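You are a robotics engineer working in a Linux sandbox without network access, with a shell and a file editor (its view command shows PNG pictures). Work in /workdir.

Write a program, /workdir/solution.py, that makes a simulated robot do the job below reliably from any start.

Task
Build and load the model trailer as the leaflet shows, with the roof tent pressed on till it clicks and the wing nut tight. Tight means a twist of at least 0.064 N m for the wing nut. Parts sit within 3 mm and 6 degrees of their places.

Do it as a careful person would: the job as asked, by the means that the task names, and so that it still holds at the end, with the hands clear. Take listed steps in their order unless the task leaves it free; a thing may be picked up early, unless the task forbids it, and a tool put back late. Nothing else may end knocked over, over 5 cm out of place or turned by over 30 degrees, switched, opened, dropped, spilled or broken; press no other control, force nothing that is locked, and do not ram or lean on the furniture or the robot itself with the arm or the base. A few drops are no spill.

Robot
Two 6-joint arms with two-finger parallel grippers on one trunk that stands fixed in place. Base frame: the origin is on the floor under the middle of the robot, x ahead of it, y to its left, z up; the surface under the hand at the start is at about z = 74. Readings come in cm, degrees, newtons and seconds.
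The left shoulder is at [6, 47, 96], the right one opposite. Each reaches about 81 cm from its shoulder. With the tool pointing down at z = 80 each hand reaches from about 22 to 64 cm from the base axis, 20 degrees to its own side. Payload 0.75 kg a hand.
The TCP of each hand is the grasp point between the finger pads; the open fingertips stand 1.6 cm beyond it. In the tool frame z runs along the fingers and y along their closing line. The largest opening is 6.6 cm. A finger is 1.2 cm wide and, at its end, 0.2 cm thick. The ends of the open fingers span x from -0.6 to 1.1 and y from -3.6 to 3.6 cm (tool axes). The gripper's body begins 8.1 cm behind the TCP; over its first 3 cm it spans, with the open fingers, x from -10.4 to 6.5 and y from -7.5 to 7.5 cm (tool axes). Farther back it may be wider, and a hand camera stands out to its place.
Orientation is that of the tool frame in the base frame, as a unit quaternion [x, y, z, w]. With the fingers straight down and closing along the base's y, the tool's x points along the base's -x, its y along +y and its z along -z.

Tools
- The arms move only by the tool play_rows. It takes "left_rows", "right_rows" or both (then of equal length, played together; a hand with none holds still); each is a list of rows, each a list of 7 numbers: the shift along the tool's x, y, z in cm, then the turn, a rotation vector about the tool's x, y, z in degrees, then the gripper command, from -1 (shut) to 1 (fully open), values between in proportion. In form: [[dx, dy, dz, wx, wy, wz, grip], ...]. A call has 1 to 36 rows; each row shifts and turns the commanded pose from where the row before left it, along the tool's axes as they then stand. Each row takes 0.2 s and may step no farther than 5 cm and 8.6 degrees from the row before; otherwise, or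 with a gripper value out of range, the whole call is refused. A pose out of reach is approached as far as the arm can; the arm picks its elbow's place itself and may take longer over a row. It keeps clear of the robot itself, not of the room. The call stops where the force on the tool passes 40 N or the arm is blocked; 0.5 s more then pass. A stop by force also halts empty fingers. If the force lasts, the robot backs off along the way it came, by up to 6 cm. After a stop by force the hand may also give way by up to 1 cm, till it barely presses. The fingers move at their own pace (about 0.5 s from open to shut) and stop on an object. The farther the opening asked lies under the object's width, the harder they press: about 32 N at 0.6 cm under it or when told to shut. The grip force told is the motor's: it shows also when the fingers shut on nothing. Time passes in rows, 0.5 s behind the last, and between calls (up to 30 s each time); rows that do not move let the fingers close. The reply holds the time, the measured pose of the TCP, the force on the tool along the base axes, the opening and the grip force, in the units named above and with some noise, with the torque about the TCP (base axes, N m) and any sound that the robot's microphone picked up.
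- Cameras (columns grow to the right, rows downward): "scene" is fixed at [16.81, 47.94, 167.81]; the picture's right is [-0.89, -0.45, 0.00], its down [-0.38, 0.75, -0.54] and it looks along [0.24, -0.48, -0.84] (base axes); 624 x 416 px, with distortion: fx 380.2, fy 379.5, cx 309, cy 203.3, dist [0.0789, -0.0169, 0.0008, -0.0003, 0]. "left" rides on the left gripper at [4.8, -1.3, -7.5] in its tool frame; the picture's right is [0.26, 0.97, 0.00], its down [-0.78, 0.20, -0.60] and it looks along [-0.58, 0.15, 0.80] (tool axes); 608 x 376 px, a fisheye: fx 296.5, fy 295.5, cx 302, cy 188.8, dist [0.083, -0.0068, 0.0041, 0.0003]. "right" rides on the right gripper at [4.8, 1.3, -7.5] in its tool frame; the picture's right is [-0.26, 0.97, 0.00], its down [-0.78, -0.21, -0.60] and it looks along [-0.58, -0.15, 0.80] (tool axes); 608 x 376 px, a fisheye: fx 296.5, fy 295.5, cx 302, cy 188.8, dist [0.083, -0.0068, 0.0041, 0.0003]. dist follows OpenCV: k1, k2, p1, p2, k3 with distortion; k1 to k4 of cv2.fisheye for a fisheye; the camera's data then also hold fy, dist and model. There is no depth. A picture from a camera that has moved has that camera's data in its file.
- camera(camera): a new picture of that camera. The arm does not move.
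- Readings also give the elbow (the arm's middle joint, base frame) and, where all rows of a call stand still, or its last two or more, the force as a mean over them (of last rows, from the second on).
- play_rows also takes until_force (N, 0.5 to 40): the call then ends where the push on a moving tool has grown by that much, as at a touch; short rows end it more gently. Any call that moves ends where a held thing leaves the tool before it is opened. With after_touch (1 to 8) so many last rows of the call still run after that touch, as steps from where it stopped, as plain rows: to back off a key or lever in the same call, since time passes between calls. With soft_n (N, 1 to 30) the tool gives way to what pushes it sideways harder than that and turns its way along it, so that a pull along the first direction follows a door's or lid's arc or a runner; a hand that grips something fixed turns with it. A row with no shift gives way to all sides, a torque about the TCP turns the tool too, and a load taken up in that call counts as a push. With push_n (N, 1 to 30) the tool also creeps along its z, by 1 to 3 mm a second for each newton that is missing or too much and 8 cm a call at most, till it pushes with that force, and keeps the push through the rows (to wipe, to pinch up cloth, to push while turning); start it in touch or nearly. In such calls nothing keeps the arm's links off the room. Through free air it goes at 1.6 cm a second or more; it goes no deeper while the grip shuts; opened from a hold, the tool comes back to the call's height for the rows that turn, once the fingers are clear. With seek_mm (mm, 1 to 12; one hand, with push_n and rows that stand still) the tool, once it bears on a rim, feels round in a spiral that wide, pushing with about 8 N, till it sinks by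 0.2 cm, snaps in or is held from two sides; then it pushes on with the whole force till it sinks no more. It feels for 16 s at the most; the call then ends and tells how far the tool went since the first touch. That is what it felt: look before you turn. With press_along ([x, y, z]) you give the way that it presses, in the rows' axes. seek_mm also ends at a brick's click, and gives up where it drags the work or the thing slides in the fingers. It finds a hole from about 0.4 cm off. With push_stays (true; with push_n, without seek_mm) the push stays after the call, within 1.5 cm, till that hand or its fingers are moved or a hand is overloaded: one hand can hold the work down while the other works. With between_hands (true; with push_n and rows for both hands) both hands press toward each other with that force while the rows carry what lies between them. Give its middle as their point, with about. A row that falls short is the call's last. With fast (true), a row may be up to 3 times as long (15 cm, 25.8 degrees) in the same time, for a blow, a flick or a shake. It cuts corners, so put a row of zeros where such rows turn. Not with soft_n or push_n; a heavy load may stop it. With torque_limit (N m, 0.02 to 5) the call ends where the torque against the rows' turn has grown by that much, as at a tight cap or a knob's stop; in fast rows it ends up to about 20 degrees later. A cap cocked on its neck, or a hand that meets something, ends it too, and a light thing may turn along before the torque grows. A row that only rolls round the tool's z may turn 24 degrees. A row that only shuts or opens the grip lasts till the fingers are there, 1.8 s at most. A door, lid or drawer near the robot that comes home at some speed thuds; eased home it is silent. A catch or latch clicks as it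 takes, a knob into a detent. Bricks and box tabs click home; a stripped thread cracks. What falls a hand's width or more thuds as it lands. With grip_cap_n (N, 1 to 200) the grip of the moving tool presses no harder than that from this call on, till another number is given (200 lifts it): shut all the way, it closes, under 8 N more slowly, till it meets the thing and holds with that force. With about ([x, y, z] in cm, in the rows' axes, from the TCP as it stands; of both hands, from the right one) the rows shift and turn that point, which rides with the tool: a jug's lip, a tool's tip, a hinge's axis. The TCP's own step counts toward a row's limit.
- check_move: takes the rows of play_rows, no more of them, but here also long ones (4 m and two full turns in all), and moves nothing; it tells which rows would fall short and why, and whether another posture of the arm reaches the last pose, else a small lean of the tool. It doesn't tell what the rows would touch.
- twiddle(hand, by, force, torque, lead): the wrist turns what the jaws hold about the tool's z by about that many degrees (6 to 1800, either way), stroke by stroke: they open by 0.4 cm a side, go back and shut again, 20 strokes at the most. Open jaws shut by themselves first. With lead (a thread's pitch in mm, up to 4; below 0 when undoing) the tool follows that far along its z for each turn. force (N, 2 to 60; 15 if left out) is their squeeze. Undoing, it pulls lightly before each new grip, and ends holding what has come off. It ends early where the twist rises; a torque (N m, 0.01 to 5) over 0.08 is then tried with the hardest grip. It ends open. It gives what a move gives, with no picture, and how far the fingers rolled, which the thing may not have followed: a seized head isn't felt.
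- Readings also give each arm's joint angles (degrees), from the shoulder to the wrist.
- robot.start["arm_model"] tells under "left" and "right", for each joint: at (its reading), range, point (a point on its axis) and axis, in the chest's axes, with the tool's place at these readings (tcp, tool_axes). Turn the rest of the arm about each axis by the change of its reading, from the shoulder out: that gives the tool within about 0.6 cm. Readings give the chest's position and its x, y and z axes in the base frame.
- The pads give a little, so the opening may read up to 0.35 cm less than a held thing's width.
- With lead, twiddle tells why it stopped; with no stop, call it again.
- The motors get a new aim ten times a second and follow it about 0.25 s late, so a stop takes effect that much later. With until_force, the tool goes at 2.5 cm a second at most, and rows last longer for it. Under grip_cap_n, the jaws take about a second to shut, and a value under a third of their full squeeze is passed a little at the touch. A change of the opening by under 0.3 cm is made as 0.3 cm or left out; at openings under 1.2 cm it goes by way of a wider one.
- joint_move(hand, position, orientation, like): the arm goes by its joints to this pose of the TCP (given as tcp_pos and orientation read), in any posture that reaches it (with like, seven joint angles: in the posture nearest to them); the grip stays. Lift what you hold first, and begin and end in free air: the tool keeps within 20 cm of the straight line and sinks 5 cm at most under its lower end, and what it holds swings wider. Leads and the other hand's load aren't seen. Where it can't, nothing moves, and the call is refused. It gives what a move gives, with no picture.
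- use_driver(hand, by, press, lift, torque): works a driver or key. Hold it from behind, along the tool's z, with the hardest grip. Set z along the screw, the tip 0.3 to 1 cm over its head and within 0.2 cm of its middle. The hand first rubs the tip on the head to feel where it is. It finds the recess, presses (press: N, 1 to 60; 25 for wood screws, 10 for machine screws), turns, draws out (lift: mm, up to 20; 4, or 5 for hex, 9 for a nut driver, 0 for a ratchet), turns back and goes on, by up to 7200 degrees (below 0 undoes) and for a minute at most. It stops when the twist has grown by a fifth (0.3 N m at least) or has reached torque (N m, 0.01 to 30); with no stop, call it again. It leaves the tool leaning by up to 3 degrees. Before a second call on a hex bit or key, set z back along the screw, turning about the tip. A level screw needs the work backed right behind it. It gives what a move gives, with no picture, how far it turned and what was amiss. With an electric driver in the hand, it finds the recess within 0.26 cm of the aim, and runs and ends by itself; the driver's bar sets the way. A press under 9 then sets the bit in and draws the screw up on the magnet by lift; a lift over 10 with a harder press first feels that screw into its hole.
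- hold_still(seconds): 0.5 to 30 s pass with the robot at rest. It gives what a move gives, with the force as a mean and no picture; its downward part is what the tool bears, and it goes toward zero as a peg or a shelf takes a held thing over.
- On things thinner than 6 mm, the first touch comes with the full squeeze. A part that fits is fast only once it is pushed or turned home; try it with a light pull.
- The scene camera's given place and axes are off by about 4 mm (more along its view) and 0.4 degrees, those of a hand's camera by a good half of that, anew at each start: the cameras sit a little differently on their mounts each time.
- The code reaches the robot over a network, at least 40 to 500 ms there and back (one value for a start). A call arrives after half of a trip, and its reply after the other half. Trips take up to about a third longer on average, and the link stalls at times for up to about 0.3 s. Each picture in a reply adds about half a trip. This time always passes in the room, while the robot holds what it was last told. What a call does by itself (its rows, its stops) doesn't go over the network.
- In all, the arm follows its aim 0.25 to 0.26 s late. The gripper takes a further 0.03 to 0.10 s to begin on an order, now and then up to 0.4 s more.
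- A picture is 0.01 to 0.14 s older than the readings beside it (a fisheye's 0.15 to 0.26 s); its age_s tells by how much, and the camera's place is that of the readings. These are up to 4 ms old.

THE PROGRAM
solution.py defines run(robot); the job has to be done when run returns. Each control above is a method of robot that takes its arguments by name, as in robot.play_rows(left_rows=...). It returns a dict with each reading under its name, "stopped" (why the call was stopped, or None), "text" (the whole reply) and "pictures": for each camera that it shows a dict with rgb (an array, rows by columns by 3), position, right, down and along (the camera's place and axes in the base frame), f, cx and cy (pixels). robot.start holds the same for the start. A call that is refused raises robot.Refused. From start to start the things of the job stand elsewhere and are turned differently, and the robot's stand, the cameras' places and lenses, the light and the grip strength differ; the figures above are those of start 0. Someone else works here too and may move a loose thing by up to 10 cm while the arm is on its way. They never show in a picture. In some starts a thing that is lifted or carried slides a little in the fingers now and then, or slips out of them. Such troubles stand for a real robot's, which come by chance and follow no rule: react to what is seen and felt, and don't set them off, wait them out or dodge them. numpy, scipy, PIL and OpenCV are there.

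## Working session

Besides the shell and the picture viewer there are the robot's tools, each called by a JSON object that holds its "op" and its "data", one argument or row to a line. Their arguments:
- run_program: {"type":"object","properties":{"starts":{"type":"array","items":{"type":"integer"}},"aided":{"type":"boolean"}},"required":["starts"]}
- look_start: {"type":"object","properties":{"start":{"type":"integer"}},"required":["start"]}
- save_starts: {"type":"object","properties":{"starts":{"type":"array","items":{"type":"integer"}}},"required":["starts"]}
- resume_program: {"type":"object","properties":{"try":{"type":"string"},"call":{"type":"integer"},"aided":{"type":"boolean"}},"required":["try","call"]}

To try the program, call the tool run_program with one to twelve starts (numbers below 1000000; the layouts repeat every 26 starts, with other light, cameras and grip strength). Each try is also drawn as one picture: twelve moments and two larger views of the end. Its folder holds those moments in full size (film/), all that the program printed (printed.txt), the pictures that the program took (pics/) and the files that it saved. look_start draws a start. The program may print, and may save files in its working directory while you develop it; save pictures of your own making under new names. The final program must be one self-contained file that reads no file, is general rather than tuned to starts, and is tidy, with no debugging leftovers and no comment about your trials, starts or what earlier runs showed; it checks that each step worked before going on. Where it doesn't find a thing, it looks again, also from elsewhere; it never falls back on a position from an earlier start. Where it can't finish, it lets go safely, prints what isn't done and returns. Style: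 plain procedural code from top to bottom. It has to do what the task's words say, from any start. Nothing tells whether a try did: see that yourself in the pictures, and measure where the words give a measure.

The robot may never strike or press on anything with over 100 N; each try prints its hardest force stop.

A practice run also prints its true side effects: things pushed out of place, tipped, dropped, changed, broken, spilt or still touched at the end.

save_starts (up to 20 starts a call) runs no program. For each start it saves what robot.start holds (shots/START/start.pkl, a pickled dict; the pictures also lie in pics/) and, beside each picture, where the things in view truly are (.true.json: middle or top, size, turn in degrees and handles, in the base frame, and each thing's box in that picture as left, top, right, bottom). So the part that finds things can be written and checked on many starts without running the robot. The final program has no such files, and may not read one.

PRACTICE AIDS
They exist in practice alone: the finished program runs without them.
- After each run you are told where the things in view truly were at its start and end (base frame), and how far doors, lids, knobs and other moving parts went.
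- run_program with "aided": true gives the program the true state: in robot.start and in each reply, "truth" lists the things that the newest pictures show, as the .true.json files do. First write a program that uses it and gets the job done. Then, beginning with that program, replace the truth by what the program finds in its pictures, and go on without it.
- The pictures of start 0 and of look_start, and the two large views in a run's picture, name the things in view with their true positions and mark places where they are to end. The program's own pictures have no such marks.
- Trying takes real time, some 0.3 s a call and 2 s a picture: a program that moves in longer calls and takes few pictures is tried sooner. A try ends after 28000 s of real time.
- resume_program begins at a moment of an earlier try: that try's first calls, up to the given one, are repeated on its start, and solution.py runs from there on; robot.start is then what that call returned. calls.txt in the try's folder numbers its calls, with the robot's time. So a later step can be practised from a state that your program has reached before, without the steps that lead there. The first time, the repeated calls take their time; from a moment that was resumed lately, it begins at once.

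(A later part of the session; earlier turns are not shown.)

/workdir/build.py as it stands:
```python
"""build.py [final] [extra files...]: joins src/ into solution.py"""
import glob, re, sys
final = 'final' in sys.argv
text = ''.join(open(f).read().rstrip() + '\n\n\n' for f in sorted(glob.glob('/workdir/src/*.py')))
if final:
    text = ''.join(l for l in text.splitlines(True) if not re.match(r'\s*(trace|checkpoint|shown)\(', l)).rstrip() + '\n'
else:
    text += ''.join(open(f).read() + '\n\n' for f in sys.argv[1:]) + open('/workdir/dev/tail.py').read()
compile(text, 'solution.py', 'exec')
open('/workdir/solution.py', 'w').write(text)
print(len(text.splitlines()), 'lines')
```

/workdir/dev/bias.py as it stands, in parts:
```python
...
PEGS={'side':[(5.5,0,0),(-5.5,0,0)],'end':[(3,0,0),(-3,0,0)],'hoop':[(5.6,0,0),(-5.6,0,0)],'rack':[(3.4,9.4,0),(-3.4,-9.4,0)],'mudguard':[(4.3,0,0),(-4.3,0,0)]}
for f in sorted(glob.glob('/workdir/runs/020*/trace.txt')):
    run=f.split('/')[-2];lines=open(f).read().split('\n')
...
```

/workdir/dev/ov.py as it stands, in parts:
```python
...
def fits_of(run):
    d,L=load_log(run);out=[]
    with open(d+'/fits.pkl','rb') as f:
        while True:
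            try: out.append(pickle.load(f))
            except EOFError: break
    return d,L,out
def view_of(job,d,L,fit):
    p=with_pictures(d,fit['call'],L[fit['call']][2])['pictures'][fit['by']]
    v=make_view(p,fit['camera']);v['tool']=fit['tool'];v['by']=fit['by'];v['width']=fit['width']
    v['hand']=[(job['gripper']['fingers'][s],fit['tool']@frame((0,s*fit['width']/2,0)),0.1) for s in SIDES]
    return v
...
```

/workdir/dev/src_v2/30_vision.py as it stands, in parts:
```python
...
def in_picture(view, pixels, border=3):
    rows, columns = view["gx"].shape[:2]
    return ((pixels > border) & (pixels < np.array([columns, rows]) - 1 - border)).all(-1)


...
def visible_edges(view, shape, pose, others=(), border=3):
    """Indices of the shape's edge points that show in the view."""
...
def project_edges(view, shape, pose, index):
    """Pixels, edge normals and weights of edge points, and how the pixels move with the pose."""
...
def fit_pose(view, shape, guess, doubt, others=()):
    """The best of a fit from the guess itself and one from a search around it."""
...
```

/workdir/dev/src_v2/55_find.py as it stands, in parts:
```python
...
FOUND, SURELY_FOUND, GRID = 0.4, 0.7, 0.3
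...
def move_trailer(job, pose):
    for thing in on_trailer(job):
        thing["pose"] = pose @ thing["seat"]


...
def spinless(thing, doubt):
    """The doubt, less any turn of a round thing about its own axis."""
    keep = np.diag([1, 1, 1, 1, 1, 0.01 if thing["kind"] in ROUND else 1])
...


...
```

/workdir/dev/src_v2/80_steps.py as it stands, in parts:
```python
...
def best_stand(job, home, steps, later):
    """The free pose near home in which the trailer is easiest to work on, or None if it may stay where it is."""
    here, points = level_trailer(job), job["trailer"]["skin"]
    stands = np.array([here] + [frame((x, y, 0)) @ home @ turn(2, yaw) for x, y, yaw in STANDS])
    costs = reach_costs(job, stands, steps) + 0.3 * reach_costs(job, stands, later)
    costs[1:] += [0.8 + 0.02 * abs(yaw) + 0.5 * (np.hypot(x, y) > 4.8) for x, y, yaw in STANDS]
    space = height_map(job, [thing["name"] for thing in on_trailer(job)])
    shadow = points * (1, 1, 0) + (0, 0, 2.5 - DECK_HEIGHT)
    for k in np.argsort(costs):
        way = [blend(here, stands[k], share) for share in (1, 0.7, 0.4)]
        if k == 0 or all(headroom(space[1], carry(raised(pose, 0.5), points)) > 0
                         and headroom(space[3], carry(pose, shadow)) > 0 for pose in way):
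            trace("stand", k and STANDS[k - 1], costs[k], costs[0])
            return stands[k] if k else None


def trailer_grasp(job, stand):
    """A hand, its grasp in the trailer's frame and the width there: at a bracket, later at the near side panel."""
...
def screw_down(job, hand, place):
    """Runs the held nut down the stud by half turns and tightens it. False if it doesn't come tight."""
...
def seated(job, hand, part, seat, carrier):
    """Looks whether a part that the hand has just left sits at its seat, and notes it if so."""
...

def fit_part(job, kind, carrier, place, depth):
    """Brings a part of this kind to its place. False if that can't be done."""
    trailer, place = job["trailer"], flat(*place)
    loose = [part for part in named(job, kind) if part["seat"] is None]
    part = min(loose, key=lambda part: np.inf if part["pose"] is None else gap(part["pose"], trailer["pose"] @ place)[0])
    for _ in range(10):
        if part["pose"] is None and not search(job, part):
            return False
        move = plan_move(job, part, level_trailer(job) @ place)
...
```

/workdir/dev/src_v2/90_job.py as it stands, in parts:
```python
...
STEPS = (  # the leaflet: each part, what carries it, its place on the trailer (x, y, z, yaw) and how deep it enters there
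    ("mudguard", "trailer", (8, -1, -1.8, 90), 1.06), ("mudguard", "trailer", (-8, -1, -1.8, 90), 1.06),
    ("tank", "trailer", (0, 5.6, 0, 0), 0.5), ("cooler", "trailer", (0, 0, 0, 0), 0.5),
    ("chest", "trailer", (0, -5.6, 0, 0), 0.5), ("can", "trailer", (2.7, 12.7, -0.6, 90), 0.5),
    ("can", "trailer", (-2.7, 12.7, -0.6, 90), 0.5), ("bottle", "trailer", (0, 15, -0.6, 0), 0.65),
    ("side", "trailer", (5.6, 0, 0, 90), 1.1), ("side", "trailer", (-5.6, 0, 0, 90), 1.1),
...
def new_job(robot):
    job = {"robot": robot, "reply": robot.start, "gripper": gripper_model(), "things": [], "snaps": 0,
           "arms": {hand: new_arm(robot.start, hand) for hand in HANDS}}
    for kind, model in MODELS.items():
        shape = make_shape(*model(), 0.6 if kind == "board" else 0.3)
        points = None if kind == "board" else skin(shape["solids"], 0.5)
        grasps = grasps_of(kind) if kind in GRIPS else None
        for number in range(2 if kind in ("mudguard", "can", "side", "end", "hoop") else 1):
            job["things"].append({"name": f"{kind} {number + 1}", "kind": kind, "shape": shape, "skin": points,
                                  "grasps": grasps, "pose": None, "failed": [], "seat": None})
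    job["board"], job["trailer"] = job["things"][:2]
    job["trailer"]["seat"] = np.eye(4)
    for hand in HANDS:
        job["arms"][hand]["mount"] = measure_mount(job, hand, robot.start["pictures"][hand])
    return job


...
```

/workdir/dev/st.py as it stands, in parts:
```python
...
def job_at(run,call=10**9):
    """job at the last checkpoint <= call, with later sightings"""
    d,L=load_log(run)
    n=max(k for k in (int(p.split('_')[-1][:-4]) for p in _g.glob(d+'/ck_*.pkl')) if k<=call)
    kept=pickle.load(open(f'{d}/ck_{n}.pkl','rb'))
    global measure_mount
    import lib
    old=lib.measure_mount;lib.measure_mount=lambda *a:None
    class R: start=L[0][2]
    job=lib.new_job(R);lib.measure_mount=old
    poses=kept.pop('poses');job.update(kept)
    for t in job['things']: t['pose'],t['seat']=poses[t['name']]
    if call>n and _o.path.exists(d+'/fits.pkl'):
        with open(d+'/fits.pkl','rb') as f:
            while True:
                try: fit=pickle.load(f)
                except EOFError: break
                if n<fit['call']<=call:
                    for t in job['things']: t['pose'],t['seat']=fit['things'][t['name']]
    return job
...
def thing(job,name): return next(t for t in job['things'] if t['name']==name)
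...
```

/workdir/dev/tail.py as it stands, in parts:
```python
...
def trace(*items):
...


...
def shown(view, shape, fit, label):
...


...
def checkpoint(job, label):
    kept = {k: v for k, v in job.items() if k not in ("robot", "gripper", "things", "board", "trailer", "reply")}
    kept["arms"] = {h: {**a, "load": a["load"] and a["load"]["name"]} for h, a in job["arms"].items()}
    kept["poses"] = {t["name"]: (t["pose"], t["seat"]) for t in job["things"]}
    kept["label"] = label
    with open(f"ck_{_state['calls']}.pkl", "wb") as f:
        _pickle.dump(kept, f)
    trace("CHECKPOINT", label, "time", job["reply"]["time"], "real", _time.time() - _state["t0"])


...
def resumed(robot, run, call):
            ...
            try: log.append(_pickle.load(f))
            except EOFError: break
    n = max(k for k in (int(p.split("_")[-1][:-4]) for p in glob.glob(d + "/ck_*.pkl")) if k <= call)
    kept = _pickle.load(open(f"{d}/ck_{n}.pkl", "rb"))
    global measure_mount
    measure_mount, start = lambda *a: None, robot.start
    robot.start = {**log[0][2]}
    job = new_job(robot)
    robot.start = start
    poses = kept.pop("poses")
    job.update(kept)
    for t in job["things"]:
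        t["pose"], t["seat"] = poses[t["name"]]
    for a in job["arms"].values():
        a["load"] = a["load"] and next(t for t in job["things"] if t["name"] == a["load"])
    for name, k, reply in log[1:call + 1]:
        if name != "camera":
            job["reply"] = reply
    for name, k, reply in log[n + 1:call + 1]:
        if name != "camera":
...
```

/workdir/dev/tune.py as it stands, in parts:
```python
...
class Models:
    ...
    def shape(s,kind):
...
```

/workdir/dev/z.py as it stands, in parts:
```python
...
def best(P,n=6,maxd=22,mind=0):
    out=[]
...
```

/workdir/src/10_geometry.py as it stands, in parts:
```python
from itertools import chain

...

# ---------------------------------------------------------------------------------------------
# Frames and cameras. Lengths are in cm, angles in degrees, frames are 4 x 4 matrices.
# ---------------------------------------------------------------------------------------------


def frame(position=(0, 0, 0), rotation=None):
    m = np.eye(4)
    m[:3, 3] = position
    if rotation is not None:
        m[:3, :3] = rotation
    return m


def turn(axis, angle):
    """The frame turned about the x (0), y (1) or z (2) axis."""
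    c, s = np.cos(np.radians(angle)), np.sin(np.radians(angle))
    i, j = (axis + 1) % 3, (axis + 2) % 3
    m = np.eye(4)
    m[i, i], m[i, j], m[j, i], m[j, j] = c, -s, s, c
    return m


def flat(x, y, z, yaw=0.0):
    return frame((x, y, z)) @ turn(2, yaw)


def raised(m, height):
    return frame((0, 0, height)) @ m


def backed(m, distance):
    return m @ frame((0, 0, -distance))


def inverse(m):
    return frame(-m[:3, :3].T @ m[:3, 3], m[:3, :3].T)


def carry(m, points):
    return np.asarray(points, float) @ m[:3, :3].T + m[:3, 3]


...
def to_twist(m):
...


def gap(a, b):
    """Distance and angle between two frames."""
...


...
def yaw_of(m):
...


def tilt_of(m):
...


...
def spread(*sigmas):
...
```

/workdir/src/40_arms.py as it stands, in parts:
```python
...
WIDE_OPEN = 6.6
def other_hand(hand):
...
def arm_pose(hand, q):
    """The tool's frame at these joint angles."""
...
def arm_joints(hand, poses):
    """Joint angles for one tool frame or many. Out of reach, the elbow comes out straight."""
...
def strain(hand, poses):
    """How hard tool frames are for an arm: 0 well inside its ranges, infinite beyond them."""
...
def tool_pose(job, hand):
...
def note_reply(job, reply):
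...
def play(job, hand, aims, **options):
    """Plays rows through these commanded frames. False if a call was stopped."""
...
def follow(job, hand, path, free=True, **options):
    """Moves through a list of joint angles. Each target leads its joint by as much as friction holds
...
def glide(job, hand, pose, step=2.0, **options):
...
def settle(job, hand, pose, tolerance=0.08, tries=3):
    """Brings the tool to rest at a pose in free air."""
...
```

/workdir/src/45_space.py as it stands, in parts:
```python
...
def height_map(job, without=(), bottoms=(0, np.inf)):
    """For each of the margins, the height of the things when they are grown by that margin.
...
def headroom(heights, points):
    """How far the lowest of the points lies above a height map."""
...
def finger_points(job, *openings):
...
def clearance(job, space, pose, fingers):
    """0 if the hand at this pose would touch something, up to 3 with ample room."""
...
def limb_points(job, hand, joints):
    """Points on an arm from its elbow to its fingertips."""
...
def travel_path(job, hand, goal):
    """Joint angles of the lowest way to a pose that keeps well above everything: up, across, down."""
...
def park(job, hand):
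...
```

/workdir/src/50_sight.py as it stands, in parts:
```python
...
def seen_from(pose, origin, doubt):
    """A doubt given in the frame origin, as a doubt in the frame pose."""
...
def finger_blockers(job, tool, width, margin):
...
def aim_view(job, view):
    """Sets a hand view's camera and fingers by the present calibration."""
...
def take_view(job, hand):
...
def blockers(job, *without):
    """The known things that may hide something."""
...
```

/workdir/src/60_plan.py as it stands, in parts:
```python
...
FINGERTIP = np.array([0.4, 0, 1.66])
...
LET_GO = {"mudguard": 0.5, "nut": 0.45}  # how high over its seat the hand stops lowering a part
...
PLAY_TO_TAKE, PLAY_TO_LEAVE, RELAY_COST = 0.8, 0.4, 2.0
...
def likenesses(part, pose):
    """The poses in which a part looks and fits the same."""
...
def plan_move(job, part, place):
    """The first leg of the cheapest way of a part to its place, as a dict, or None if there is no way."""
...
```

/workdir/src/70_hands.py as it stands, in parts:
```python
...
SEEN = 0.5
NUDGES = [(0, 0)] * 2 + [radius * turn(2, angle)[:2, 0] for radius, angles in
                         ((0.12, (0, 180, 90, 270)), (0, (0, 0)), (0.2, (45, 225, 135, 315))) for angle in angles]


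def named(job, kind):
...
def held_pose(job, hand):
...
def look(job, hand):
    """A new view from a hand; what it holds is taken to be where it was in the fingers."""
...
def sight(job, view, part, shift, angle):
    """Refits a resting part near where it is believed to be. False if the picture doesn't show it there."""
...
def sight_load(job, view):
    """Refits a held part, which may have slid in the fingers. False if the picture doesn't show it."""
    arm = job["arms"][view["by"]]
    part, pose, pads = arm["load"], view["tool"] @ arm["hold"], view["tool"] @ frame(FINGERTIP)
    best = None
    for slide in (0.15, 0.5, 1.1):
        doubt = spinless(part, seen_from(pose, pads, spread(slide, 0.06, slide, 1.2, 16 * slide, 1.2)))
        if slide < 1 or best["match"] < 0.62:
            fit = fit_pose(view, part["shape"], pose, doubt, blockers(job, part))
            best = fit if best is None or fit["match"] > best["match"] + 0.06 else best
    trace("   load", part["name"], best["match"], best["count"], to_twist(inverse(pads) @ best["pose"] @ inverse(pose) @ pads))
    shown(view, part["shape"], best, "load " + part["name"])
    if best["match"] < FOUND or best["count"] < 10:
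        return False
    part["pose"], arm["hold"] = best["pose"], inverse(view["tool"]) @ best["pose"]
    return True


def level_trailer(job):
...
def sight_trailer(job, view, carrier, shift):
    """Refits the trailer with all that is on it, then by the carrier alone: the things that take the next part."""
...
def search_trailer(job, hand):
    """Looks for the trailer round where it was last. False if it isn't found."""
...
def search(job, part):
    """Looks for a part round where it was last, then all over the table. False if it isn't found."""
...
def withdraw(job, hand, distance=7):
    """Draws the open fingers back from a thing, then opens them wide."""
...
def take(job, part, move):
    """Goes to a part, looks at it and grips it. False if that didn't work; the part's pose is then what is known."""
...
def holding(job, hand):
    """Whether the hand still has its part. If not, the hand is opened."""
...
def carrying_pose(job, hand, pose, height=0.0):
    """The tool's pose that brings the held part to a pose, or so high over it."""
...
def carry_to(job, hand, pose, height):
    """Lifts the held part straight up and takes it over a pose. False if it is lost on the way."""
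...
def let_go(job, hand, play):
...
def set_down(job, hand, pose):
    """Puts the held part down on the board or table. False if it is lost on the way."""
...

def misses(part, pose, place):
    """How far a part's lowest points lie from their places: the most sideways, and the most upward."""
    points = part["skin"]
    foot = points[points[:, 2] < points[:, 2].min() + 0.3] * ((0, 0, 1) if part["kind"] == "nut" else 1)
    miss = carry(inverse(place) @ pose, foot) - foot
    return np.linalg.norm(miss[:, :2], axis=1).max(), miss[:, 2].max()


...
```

```bash
cd /workdir; python3 - <<'E'
s=open('src/70_hands.py').read()
head,tail=s[:s.index('def misses(')],s[s.index('def misses('):]
head=head.replace('''NUDGES = [(0, 0)] * 2 + [radius * turn(2, angle)[:2, 0] for radius, angles in
                         ((0.12, (0, 180, 90, 270)), (0, (0, 0)), (0.2, (45, 225, 135, 315))) for angle in angles]
''','')
head=head.replace('''    part["pose"], arm["hold"] = best["pose"], inverse(view["tool"]) @ best["pose"]
    return True''','''    part["pose"], part["doubt"], arm["hold"] = best["pose"], best["doubt"], inverse(view["tool"]) @ best["pose"]
    return True''')
head=head.replace('''spread(slide, 0.06, slide, 1.2, 16 * slide, 1.2)''','''spread(slide, 0.06, slide, 1.2 + 3 * slide, 16 * slide, 1.2)''')
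open('src/70_hands.py','w').write(head.rstrip()+'\n')
open('src/75_insert.py','w').write('''# ---------------------------------------------------------------------------------------------
# Fitting a held part into its seat, with the idle hand's camera as a witness from the side.
# ---------------------------------------------------------------------------------------------
PEGGED, PANEL_HEIGHT = ("side", "end", "hoop", "rack"), 2.72
NUDGES = [radius * turn(2, angle)[:2, 0] for radius, angles in
          ((0, (0, 0, 0, 0, 0)), (0.13, (0, 180, 90, 270)), (0, (0, 0)), (0.22, (30, 210, 90, 270, 150, 330)),
           (0.34, (0, 180, 90, 270, 45, 225, 135, 315))) for angle in angles]
NEW_POSTS = (1, 3, 9)  # the attempts at which the witness takes a new post


def feet_of(part):
    points = part["skin"]
    return points[points[:, 2] < points[:, 2].min() + 0.3] * ((0, 0, 1) if part["kind"] == "nut" else 1)


def misses(part, pose, place):
    """How far a part's lowest points lie from their places: the most sideways, and the most upward."""
    miss = carry(inverse(place) @ pose, feet_of(part)) - feet_of(part)
    return np.linalg.norm(miss[:, :2], axis=1).max(), miss[:, 2].max()


def load_doubt(job, hand):
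    """The doubt about a held part's pose over the trailer, as long as only its own hand has seen it."""
    part, pads = job["arms"][hand]["load"], tool_pose(job, hand) @ frame(FINGERTIP)
    return part["doubt"] + spinless(part, seen_from(part["pose"], pads, spread(0.08, 0.06, 0.12, 1.8, 1.0, 0.5)))


def holder_blockers(job, hand):
    tool = tool_pose(job, hand)
    return [(job["gripper"]["housing"], tool, 0), *finger_blockers(job, tool, job["arms"][hand]["width"], 0.3)]


def foot_doubt(job, hand, joints, view):
    """How far off sideways the held part's feet might still be after a picture by the witness at these joint angles."""
    part, witness = job["arms"][hand]["load"], other_hand(hand)
    view = aim_view(job, {**view, "by": witness, "read": joints - job["arms"][witness]["offsets"], "width": WIDE_OPEN})
    index = visible_edges(view, part["shape"], part["pose"], holder_blockers(job, hand) + blockers(job, part))
    _, normals, weights, motion = project_edges(view, part["shape"], part["pose"], index)
    rows = np.einsum("ni,nij->nj", normals, motion)
    doubt = np.linalg.inv(rows.T * weights @ rows / 4 + np.linalg.inv(load_doubt(job, hand) + 1e-8 * np.eye(6)))
    return max(np.sqrt(np.trace(seen_from(frame(foot), np.eye(4), doubt)[:2, :2])) for foot in feet_of(part)[::3])


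def post_witness(job, hand, seat):
    """Takes the idle hand to where it best sees the held part over its seat, but not where it has been before."""
    witness, part = other_hand(hand), job["arms"][hand]["load"]
    arm, view = job["arms"][witness], take_view(job, hand)
    if not arm["parked"]:
        park(job, witness)
    tools = (tool_pose(job, hand), carrying_pose(job, hand, job["trailer"]["pose"] @ seat))
    holder = KDTree(np.vstack([limb_points(job, hand, arm_joints(hand, tool)) for tool in tools]))
    space, fingers = height_map(job), finger_points(job, WIDE_OPEN)[::3]
    sight_line = Rotation.align_vectors([(-0.3, -0.08 * arm["mount"][1, 3], 1)], [(0, 0, 1)])[0].as_matrix()
    rolls = np.array([turn(2, roll) @ inverse(frame(arm["mount"][:3, 3], sight_line)) for roll in range(0, 360, 20)])
    posts = []
    for bearing, slope, distance in product(range(0, 360, 15), (20, 35, 50), (16, 20, 26)):
        eye = backed(flat(*part["pose"][:3, 3], bearing) @ turn(1, 90 + slope), distance)
        costs = strain(witness, eye @ rolls)
        for k in np.argsort(costs)[:min(4, np.isfinite(costs).sum())]:
            pose = eye @ rolls[k]
            joints = arm_joints(witness, pose)
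            if clearance(job, space, raised(pose, -1), fingers) == 3 and holder.query(limb_points(job, witness, joints))[0].min() > 4.5:
                known = sum(np.exp(-(np.linalg.norm(eye[:3, 2] - line) / 0.5) ** 2) for line in arm["posts"])
                posts.append((foot_doubt(job, hand, joints, view) / 0.015 + costs[k] + 2 * known, pose, eye[:3, 2]))
                break
    for cost, pose, line in sorted(posts, key=lambda post: post[0])[:25]:
        path = travel_path(job, witness, pose)
        if all(holder.query(limb_points(job, witness, joints))[0].min() > 3.5 for joints in path):
            trace("  POST", len(posts), cost, strain(witness, pose), line, np.linalg.norm(pose[:3, 3] - part["pose"][:3, 3]))
            arm.update(parked=False, opening=WIDE_OPEN, posts=arm["posts"] + [line])
            follow(job, witness, path)
            return


def sight_across(job, hand, carrier):
    """Lets the witness look at how the held part stands to the trailer, and corrects the hold by that."""
    arm, trailer = job["arms"][hand], job["trailer"]
    part, base, doubt = arm["load"], trailer["pose"], load_doubt(job, hand)
    relative, view = inverse(base) @ part["pose"], take_view(job, other_hand(hand))
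    view["hand"] += holder_blockers(job, hand)
    if sight_trailer(job, view, carrier, 0.2):
        fit = fit_pose(view, part["shape"], trailer["pose"] @ relative, doubt, blockers(job, part))
        trace("   across", fit["match"], fit["count"], to_twist(inverse(trailer["pose"] @ relative) @ fit["pose"]))
        shown(view, part["shape"], fit, "across " + part["name"])
        if fit["match"] > FOUND and fit["count"] > 10:
            relative = inverse(trailer["pose"]) @ fit["pose"]
    move_trailer(job, base)
    part["pose"], arm["hold"] = base @ relative, inverse(tool_pose(job, hand)) @ base @ relative


def sight_both(job, hand, carrier, shift):
    """Looks at the held part and the trailer. False if one of them isn't seen."""
    view = look(job, hand)
    if not (holding(job, hand) and sight_load(job, view) and sight_trailer(job, view, carrier, shift)):
        return False
    if not job["arms"][other_hand(hand)]["parked"]:
        sight_across(job, hand, carrier)
    return True


def hover(job, hand, aim, height):
    """Brings the held part to rest so high over its aim, coming down afresh till it hangs true."""
    for attempt in range(5):
        if attempt:
            glide(job, hand, carrying_pose(job, hand, aim, height + 0.7), 0.7)
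        settle(job, hand, carrying_pose(job, hand, aim, height), 0.07, 2)
        aside, high = misses(job["arms"][hand]["load"], held_pose(job, hand), raised(aim, height))
        if aside < 0.08 + 0.01 * attempt and abs(high) < 0.25:
            break
    trace("  ready", attempt, aside, to_twist(inverse(aim) @ held_pose(job, hand)))


def lower(job, hand, aim, top, bottom):
    """Lowers the held part from one height over its aim to another by short steps. False as soon as it is blocked."""
    hover(job, hand, aim, top)
    for height in np.linspace(top, bottom, int((top - bottom) / 0.55) + 2)[1:]:
        glide(job, hand, carrying_pose(job, hand, aim, height), 0.3, free=False)
        trace("  lowered", height, to_twist(inverse(aim) @ held_pose(job, hand)), job["reply"][hand + "_wrist_force"])
        if not holding(job, hand) or (inverse(aim) @ held_pose(job, hand))[2, 3] > height + 0.45:
            return False
    return True


def press_home(job, hand):
    """Presses the held part straight down. True if it has clicked."""
    arm, down = job["arms"][hand], [float(value) for value in -tool_pose(job, hand)[2, :3]]
    play(job, hand, [arm["aim"]] * 10, push_n=25, press_along=down)
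    trace("  pressed", job["snaps"], job["reply"][hand + "_wrist_force"])
    arm["aim"] = arm_pose(hand, arm["read"])
    return job["snaps"] > 0


def lower_in(job, hand, seat, carrier, depth, heights, nudge):
    """Lowers the held part into its seat, with a look at each of the heights, and strikes off those that it has
    passed. True if it has gone in, False if it hasn't, None if it is out of sight."""
    part, trailer = job["arms"][hand]["load"], job["trailer"]
    left = LET_GO.get(part["kind"], 0)
    for top, bottom in zip(list(heights), heights[1:] + [left - 0.15]):
        settle(job, hand, carrying_pose(job, hand, trailer["pose"] @ seat, top), 0.1, 2)
        if not sight_both(job, hand, carrier, 0.1):
            return None
        trace("  over", top, to_twist(inverse(trailer["pose"] @ seat) @ part["pose"]))
        if bottom < depth:
            lower(job, hand, trailer["pose"] @ seat @ frame((*nudge, 0)), top - 0.15, bottom)
        elif lower(job, hand, trailer["pose"] @ seat @ frame((*nudge, 0)), top - 0.15, bottom):
            heights.pop(0)
        else:
            return False
    if not sight_both(job, hand, carrier, 0.1):
        return None
    aside, high = misses(part, part["pose"], trailer["pose"] @ seat)
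    trace("  in?", aside, high, to_twist(inverse(trailer["pose"] @ seat) @ part["pose"]))
    entered = aside < (0.25 if part["kind"] in ("tent", "nut") else 0.35) and high < max(left + 0.33, depth - 0.45)
    return press_home(job, hand) if part["kind"] == "tent" and (entered or job["snaps"]) else entered


def bring_over(job, hand, seat, carrier, height):
    """Carries the held part over its seat and sights both. False if one of them is lost."""
    for _ in range(2):
        if carry_to(job, hand, job["trailer"]["pose"] @ seat, height) and sight_both(job, hand, carrier, 0.4):
            return True
        if not holding(job, hand) or not search_trailer(job, hand):
            break
    return False


def insert(job, hand, seat, carrier, depth):
    """Takes the held part to its seat on the trailer and lowers it in. False if it didn't go in."""
    part, trailer, witness = job["arms"][hand]["load"], job["trailer"], other_hand(hand)
    clear = 0.15 - headroom(height_map(job, [part["name"]])[1], carry(trailer["pose"] @ seat, part["skin"]))
    heights = [gate + 0.45 for gate in [PANEL_HEIGHT] * (part["kind"] == "hoop") + [depth]]
    heights = [clear] + heights if clear > heights[0] + 0.6 else [max(clear, heights[0])] + heights[1:]
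    if not bring_over(job, hand, seat, carrier, heights[0] + 1.5):
        return False
    job["arms"][witness]["posts"], job["snaps"], entered = [], 0, False
    for attempt, nudge in enumerate(NUDGES if part["kind"] in PEGGED else NUDGES[:12]):
        if attempt + (part["kind"] in PEGGED) in NEW_POSTS:
            settle(job, hand, carrying_pose(job, hand, trailer["pose"] @ seat, heights[0]), 0.1, 2)
            post_witness(job, hand, seat)
        entered = lower_in(job, hand, seat, carrier, depth, heights, nudge)
        if entered or not holding(job, hand):
            break
        trace("  MISSED", part["name"], entered)
        glide(job, hand, carrying_pose(job, hand, trailer["pose"] @ seat, heights[0] + 0.25), 0.5, free=False)
    if not job["arms"][witness]["parked"]:
        park(job, witness)
    return bool(entered) and holding(job, hand)
''')
def sub(f,a,b,n=1):
    s=open(f).read(); assert s.count(a)>=1,(f,a); open(f,'w').write(s.replace(a,b,n))
sub('src/10_geometry.py','from itertools import chain','from itertools import chain, product')
E
```

```text
(no output)
```

```bash
cd /workdir; python3 - <<'E'
def sub(f,a,b,n=1):
    s=open(f).read(); assert s.count(a)>=1,(f,a); open(f,'w').write(s.replace(a,b,n))
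f='src/75_insert.py'
sub(f,'NEW_POSTS = (1, 3, 9)','NEW_POSTS = (1, 4, 10)')
sub(f,'def foot_doubt(job, hand, joints, view):','def foot_doubt(job, hand, joints):')
sub(f,'''    view = aim_view(job, {**view, "by": witness, "read": joints - job["arms"][witness]["offsets"], "width": WIDE_OPEN})
''','''    read = joints - job["arms"][witness]["offsets"]
    view = aim_view(job, {"lens": job["lenses"][witness], "by": witness, "read": read, "width": WIDE_OPEN})
''')
sub(f,'''    arm, view = job["arms"][witness], take_view(job, hand)
''','''    arm = job["arms"][witness]
''')
sub(f,'foot_doubt(job, hand, joints, view) /','foot_doubt(job, hand, joints) /')
sub(f,'''    job["arms"][witness]["posts"], job["snaps"], entered = [], 0, False
''','''    job["arms"][witness]["posts"], job["snaps"], outcomes = [], 0, []
''')
sub(f,'''        entered = lower_in(job, hand, seat, carrier, depth, heights, nudge)
        if entered or not holding(job, hand):
            break
        trace("  MISSED", part["name"], entered)
        glide(job, hand, carrying_pose(job, hand, trailer["pose"] @ seat, heights[0] + 0.25), 0.5, free=False)
''','''        outcomes.append(lower_in(job, hand, seat, carrier, depth, heights, nudge))
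        if outcomes[-1] or not holding(job, hand):
            break
        trace("  MISSED", part["name"], outcomes[-1])
        glide(job, hand, carrying_pose(job, hand, trailer["pose"] @ seat, heights[0] + 0.25), 0.5, free=False)
        if outcomes[-2:] == [None, None]:
            break
''')
sub(f,'return bool(entered) and holding','return bool(outcomes[-1]) and holding')
sub('src/30_vision.py','rows, columns = view["gx"].shape[:2]','rows, columns = view["lens"]["rgb"].shape[:2]')
sub('src/90_job.py','''"things": [], "snaps": 0,
''','''"things": [], "snaps": 0,
           "lenses": robot.start["pictures"],
''')
sub('dev/tail.py','("robot", "gripper", "things", "board", "trailer", "reply")','("robot", "gripper", "things", "board", "trailer", "reply", "lenses")')
sub('dev/tail.py','''    robot.start = start
''','''    robot.start = start
    for p in job["lenses"].values():
        p["rgb"] = np.zeros((376, 608, 3), np.uint8)
''')
sub('dev/st.py','''    poses=kept.pop('poses');job.update(kept)
''','''    poses=kept.pop('poses');job.update(kept)
    for p in job['lenses'].values(): p['rgb']=np.zeros((376,608,3),np.uint8)
    for a in job['arms'].values(): a.setdefault('posts',[])
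''')
f='src/80_steps.py'
sub(f,'''        if k == 0 or all(headroom(space[1], carry(raised(pose, 0.5), points)) > 0
                         and headroom(space[3], carry(pose, shadow)) > 0 for pose in way):
''','''        free = all(headroom(space[1], carry(raised(pose, 0.5), points)) > 0 and headroom(space[3], carry(pose, shadow)) > 0
                   for pose in way)
        if k == 0 or (free and trailer_grasp(job, stands[k])):
''')
sub(f,'''    here, points = level_trailer(job), job["trailer"]["skin"]
''','''    here, points = level_trailer(job), job["trailer"]["skin"]
    move_trailer(job, here)
''')
s=open(f).read()
s=s[:s.index('def fit_part(')]+'''def put_on(job, move, part, place, carrier, depth):
    """Puts the held part into its seat and leaves it there. False if it doesn't sit there afterwards."""
    hand, trailer, nut = move["hand"], job["trailer"], part["kind"] == "nut"
    seat = raised(inverse(level_trailer(job)) @ move["goal"], -LET_GO.get(part["kind"], 0))
    if nut:
        seat = min(likenesses(part, place), key=lambda seat: abs(arm_joints(hand, trailer["pose"] @ seat @ move["grasp"])[5] + 135))
    entered = insert(job, hand, seat, carrier, depth)
    if not entered and part["kind"] in PEGGED and holding(job, hand):
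        entered = insert(job, hand, seat, carrier, depth)
    if not holding(job, hand):
        withdraw(job, hand)
    elif not entered:
        trace("INSERT FAILED")
        set_down(job, hand, job["arms"][hand]["source"])
        part["failed"].append((hand, move["grasp"]))
        return False
    elif not nut:
        let_go(job, hand, PLAY_TO_LEAVE)
    elif screw_down(job, hand, place):
        return seated(job, hand, part, place @ turn(2, yaw_of(inverse(trailer["pose"] @ place) @ part["pose"])), carrier)
    return not nut and seated(job, hand, part, seat, carrier)


def fit_part(job, kind, carrier, place, depth):
    """Brings a part of this kind to its place. False if that can't be done."""
    trailer, place = job["trailer"], flat(*place)
    loose = [part for part in named(job, kind) if part["seat"] is None]
    part = min(loose, key=lambda part: np.inf if part["pose"] is None else gap(part["pose"], trailer["pose"] @ place)[0])
    for _ in range(10):
        if part["pose"] is None and not search(job, part):
            return False
        move_trailer(job, level_trailer(job))
        move = plan_move(job, part, trailer["pose"] @ place)
        if move is None:
            trace("NO PLAN", part["name"])
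            return False
        trace("MOVE", part["name"], move["hand"], move["last"], move["cost"], move["width"], "lean", 180 - tilt_of(part["pose"] @ move["grasp"]), 180 - tilt_of(move["goal"] @ move["grasp"]), move["grasp"][:3, 3], move["goal"][:3, 3], job["reply"]["time"])
        if not take(job, part, move):
            continue
        if move["last"] and put_on(job, move, part, place, carrier, depth):
            return True
        if not move["last"] and not set_down(job, move["hand"], move["goal"]):
            search(job, part)
    return False
'''
open(f,'w').write(s)
E
cat > dev/w1.py <<'E'
from ov import *
import lib,re
# witness posts for logged hovers
ims=[]
for run in sys.argv[1].split(','):
  d,L,F=fits_of(run);lines=open(d+'/trace.txt').read().split('\n');done=set()
  for i,l in enumerate(lines):
    if 'CHECKPOINT' in l: step=int(l.split()[2])
    if '  over ' in l and step in eval(sys.argv[2]) and step not in done:
        done.add(step);c=int(l[1:l.index(']')]);job=job_at(run,c);fit=[x for x in F if x['call']==c and x['label'].startswith('load')][0]
        hand=fit['by'];part=thing(job,fit['label'][5:]);part['pose']=fit['pose']
        last=[e[2] for e in L[:c] if e[0]!='camera'][-1];note_reply(job,last)
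        job['arms'][hand].update(load=part,hold=inverse(fit['tool'])@fit['pose'],held=fit['width'],parked=False);job['arms'][other_hand(hand)]['parked']=True
        v=view_of(job,d,L,fit);lib.trace=lambda *a:None;sight_load(job,v);lib.trace=trace
        paths=[];lib.follow=lambda job,h,p,**k:paths.append(p)
        seat=min(likenesses(part,flat(*STEPS[step][2])),key=lambda s:gap(job['trailer']['pose']@s,part['pose'])[1])
        t=time.process_time()
        print(run,step,part['name'],hand,'alone %.3f'%max(np.sqrt(np.trace(seen_from(frame(foot),np.eye(4),load_doubt(job,hand))[:2,:2])) for foot in feet_of(part)))
        for k in range(2):
            post_witness(job,hand,seat);job['arms'][other_hand(hand)]['parked']=True
            if len(paths)>k: print('     doubt %.3f'%foot_doubt(job,hand,paths[-1][-1]),paths[-1][-1].round(),len(paths[-1]),'cpu %.1f'%(time.process_time()-t))
E
cd dev; python3 w1.py 020_start33,020_start36 "[0,2,7,8,9,10,11,12,13,14]"
```

```text
020_start33 0 mudguard 1 right alone 0.144
  POST 19 5.05 0.00771588348293032 [ 0.45 -0.45 -0.77] 17.77
     doubt 0.076 [-59.  50.  53.  42.  33. 116.] 28 cpu 0.6
  POST 19 6.24 0.005440674880382798 [ 0.91 -0.24 -0.34] 17.77
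     doubt 0.088 [ -65.   52.   61.   72.   31. -134.] 23 cpu 1.0
020_start33 2 tank 1 right alone 0.120
  POST 25 5.07 0.0 [ 0.45 -0.45 -0.77] 17.77
     doubt 0.076 [-69.  30.  88.  66.  32.  83.] 29 cpu 0.9
  POST 25 5.71 0.0 [-0.24 -0.91 -0.34] 17.77
     doubt 0.085 [-33.  46.  65. -60.  57. 137.] 23 cpu 1.6
020_start33 7 bottle 1 right alone 0.138
  POST 20 5.00 0.0 [-0.   -0.64 -0.77] 11.87
     doubt 0.075 [-30.  42.  76. -66.  58. -41.] 13 cpu 0.7
  POST 20 6.55 0.005877018179079467 [-0.41 -0.71 -0.57] 11.87
     doubt 0.085 [-26.  53.  66. -73.  69. -99.] 19 cpu 1.4
020_start33 8 side 1 right alone 0.224
  POST 19 4.40 0.003530711130074515 [ 0.71 -0.41 -0.57] 17.77
     doubt 0.066 [-61.  41.  62.  15.  31. -73.] 19 cpu 0.4
  POST 19 6.03 0.2785621416109911 [ 0.62 -0.17 -0.77] 17.77
     doubt 0.066 [-71.  56.  39.  51.  53. 147.] 32 cpu 0.8
020_start33 9 side 2 right alone 0.226
  POST 11 5.50 0.0 [ 0.66 -0.66 -0.34] 17.77
     doubt 0.083 [-78.  34.  86.  69.  35. -49.] 23 cpu 0.9
  POST 11 7.50 0.0 [ 0.66 -0.66 -0.34] 17.77
     doubt 0.083 [-78.  34.  86.  69.  35. -49.] 23 cpu 1.7
020_start33 10 end 2 right alone 0.229
  POST 15 5.07 0.0034691750486978154 [-0.   -0.82 -0.57] 11.87
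     doubt 0.076 [-32.  57.  53. -69.  69.  -6.] 15 cpu 0.8
  POST 15 6.91 0.005552355256466551 [-0.32 -0.56 -0.77] 17.77
     doubt 0.091 [ -34.   45.   53.  -46.   65. -146.] 20 cpu 1.4
020_start33 11 end 1 right alone 0.151
  POST 11 5.73 0.12838980122231833 [ 0.17 -0.62 -0.77] 17.77
     doubt 0.084 [ -57.   51.   49.  -24.   26. -147.] 20 cpu 0.3
  POST 11 7.01 0.0801090915370153 [ 0.58 -0.58 -0.57] 17.77
     doubt 0.091 [-62.  49.  51.  -8.  27. -63.] 20 cpu 0.6
020_start33 12 hoop 2 right alone 0.370
  POST 19 6.09 0.0 [-0.17 -0.62 -0.77] 17.77
     doubt 0.091 [-31.  42.  60. -59.  65. -87.] 15 cpu 0.8
  POST 19 6.21 0.0 [ 0.81 -0.47 -0.34] 17.77
     doubt 0.093 [-73.  25.  96.  67.  37. -72.] 20 cpu 1.5
020_start33 13 hoop 1 right alone 0.373
  POST 9 6.37 0.04544499760858422 [ 0.71 -0.41 -0.57] 17.77
     doubt 0.095 [-75.  50.  58.  78.  30. 145.] 37 cpu 0.3
  POST 9 6.87 0.13249804892880387 [-0.   -0.82 -0.57] 17.77
     doubt 0.099 [-47.  54.  55. -85.  36. -81.] 19 cpu 0.6
020_start33 14 rack 1 right alone 0.165
  POST 12 1.71 0.10494992442275541 [-0.   -0.82 -0.57] 11.87
     doubt 0.024 [-40.  56.  47. -76.  56. -50.] 18 cpu 1.0
  POST 12 3.71 0.10494992442275541 [-0.   -0.82 -0.57] 11.87
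     doubt 0.024 [-40.  56.  47. -76.  56. -50.] 18 cpu 1.8
020_start36 0 mudguard 2 right alone 0.143
  POST 29 4.95 0.0 [ 0.56 -0.32 -0.77] 17.79
     doubt 0.074 [-65.  35.  81.  69.  36.  93.] 29 cpu 0.6
  POST 29 5.78 0.030894761891739318 [ 0.81 -0.47 -0.34] 11.87
     doubt 0.076 [-61.  44.  75.  64.  28. -62.] 20 cpu 1.2
020_start36 2 tank 1 left alone 0.134
  POST 38 4.01 0.0 [-0.32  0.56 -0.77] 11.66
     doubt 0.060 [24. 37. 83. 59. 62. 99.] 18 cpu 0.9
  POST 38 4.83 0.0 [ 0.56  0.32 -0.77] 17.56
     doubt 0.071 [51. 14. 94. -4. 48. 21.] 12 cpu 1.8
020_start36 7 bottle 1 left alone 0.120
  POST 11 6.21 0.006808398850509181 [-0.21  0.79 -0.57] 17.56
     doubt 0.093 [21. 55. 59. 73. 82. 30.] 14 cpu 0.6
  POST 11 7.39 0.0 [ 0.21  0.79 -0.57] 17.56
     doubt 0.096 [ 38.  24.  90.  40.  45. -63.] 15 cpu 1.2
020_start36 8 side 1 right alone 0.232
  POST 29 4.38 0.0 [ 0.62 -0.17 -0.77] 17.79
     doubt 0.066 [-69.  33.  81.  66.  40. 126.] 33 cpu 0.6
  POST 29 5.65 0.0 [ 0.58 -0.58 -0.57] 17.79
     doubt 0.072 [-56.  27.  82.  14.  35.   0.] 16 cpu 1.4
020_start36 9 side 2 right alone 0.186
  POST 35 3.74 0.003654697113278529 [ 0.81 -0.47 -0.34] 11.87
     doubt 0.056 [-76.  33.  93.  72.  38. -81.] 21 cpu 1.0
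  POST 35 4.95 0.0 [ 0.62 -0.17 -0.77] 17.79
     doubt 0.066 [-82.  28.  89.  68.  50. 115.] 32 cpu 1.8
020_start36 10 end 2 right alone 0.203
  POST 15 4.81 0.00431549300710103 [-0.21 -0.79 -0.57] 11.87
     doubt 0.072 [-21.  56.  62. -73.  82. -27.] 13 cpu 1.6
  POST 15 6.58 0.0 [-0.32 -0.56 -0.77] 17.79
     doubt 0.079 [ -25.   34.   72.  -49.   66. -134.] 20 cpu 2.8
```

```bash
cd /workdir; python3 - <<'E'
def sub(f,a,b,n=1):
    s=open(f).read(); assert s.count(a)>=1,(f,a); open(f,'w').write(s.replace(a,b,n))
f='src/75_insert.py'
sub(f,'''    sight_line = Rotation.align_vectors([(-0.3, -0.08 * arm["mount"][1, 3], 1)], [(0, 0, 1)])[0].as_matrix()
    rolls = np.array([turn(2, roll) @ inverse(frame(arm["mount"][:3, 3], sight_line)) for roll in range(0, 360, 20)])
''','''    rolls = np.array([turn(2, roll) @ turn(1, dip) @ frame(-arm["mount"][:3, 3]) for roll in range(0, 360, 20) for dip in (12, 28)])
''')
sub(f,'(20, 35, 50), (16, 20, 26))','(15, 27, 39, 51), (18, 22, 27))')
sub(f,'[:min(4, np.isfinite','[:min(10, np.isfinite')
E
cd dev; python3 w1.py 020_start33,020_start36 "[8,9,10,11,12,13,14]"
```

```text
020_start33 8 side 1 right alone 0.224
  POST 43 4.49 0.08538209258406818 [ 0.75 -0.2  -0.63] 14.30
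     doubt 0.066 [-71.  58.  47.  64.  46. 132.] 32 cpu 1.1
  POST 43 5.97 0.0 [ 0.44 -0.44 -0.78] 19.19
     doubt 0.075 [-64.  40.  63.  35.  34. 117.] 28 cpu 1.8
020_start33 9 side 2 right alone 0.226
  POST 26 4.86 0.0 [ 0.77 -0.45 -0.45] 19.19
     doubt 0.073 [-80.  36.  73.  54.  47. -80.] 22 cpu 1.5
  POST 26 6.56 0.014644781621948617 [-0.45 -0.77 -0.45] 18.34
     doubt 0.098 [-41.  50.  52. -50.  50. 149.] 26 cpu 3.6
020_start33 10 end 2 right alone 0.229
  POST 37 4.46 0.0029021704498669093 [-0.   -0.78 -0.63] 10.47
     doubt 0.067 [-34.  51.  68. -72.  56. -39.] 16 cpu 2.1
  POST 37 6.42 0.3013016777702404 [-0.2  -0.75 -0.63] 10.47
     doubt 0.066 [-32.  62.  47. -66.  71. -61.] 15 cpu 4.0
020_start33 11 end 1 right alone 0.151
  POST 24 5.45 0.0 [-0.   -0.78 -0.63] 19.19
     doubt 0.082 [ -48.   51.   56.  -66.   36. -117.] 21 cpu 0.8
  POST 24 6.27 0.21318738146111196 [ 0.55 -0.55 -0.63] 14.30
     doubt 0.084 [-72.  60.  46.  61.  27. 109.] 31 cpu 1.3
020_start33 12 hoop 2 right alone 0.370
  POST 49 6.03 0.0 [-0.   -0.63 -0.78] 19.19
     doubt 0.091 [-34.  28.  80. -55.  52. -96.] 17 cpu 2.4
  POST 49 6.27 0.2010839785216517 [ 0.68 -0.68 -0.26] 13.36
     doubt 0.089 [-71.  34.  94.  88.  46. -48.] 21 cpu 4.0
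020_start33 13 hoop 1 right alone 0.373
  POST 24 6.06 0.11952548706025265 [ 0.55 -0.55 -0.63] 14.30
     doubt 0.089 [-72.  57.  47.  57.  28. 113.] 31 cpu 0.6
  POST 24 7.18 0.12252210560306645 [ 0.68 -0.68 -0.26] 14.30
     doubt 0.091 [-69.  54.  50.  58.  26. -66.] 24 cpu 1.0
020_start33 14 rack 1 right alone 0.165
  POST 36 2.14 0.0794219793291547 [-0.   -0.89 -0.45] 14.30
     doubt 0.031 [-37.  53.  57. -81.  58. -40.] 16 cpu 2.5
  POST 36 3.50 0.6059244524024996 [-0.   -0.63 -0.78] 14.30
     doubt 0.028 [ -43.   54.   32.  -42.   65. -103.] 17 cpu 4.8
020_start36 8 side 1 right alone 0.232
  POST 60 4.31 0.0 [ 0.67 -0.39 -0.63] 19.18
     doubt 0.065 [-61.  29.  75.  27.  45. -45.] 17 cpu 1.4
  POST 60 5.89 0.0017774375551716124 [ 0.63  0.   -0.78] 19.18
     doubt 0.073 [-73.  45.  54.  48.  64. 134.] 31 cpu 3.1
020_start36 9 side 2 right alone 0.186
  POST 59 3.58 0.054939120408279314 [ 0.68 -0.68 -0.26] 9.48
     doubt 0.053 [-69.  33.  96.  75.  28. -73.] 21 cpu 2.0
  POST 59 4.79 0.0 [ 0.61 -0.16 -0.78] 19.18
     doubt 0.068 [-83.  30.  82.  56.  56. 105.] 30 cpu 4.4
020_start36 10 end 2 right alone 0.203
  POST 42 4.20 0.0 [-0.2  -0.75 -0.63] 10.42
     doubt 0.063 [-24.  54.  59. -63.  79. -34.] 14 cpu 2.4
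  POST 42 5.80 0.0 [-0.31 -0.55 -0.78] 14.28
     doubt 0.065 [-25.  47.  57. -51.  81. -95.] 15 cpu 5.3
```

```bash
cd /workdir; python3 build.py
```

```text
2320 lines
```

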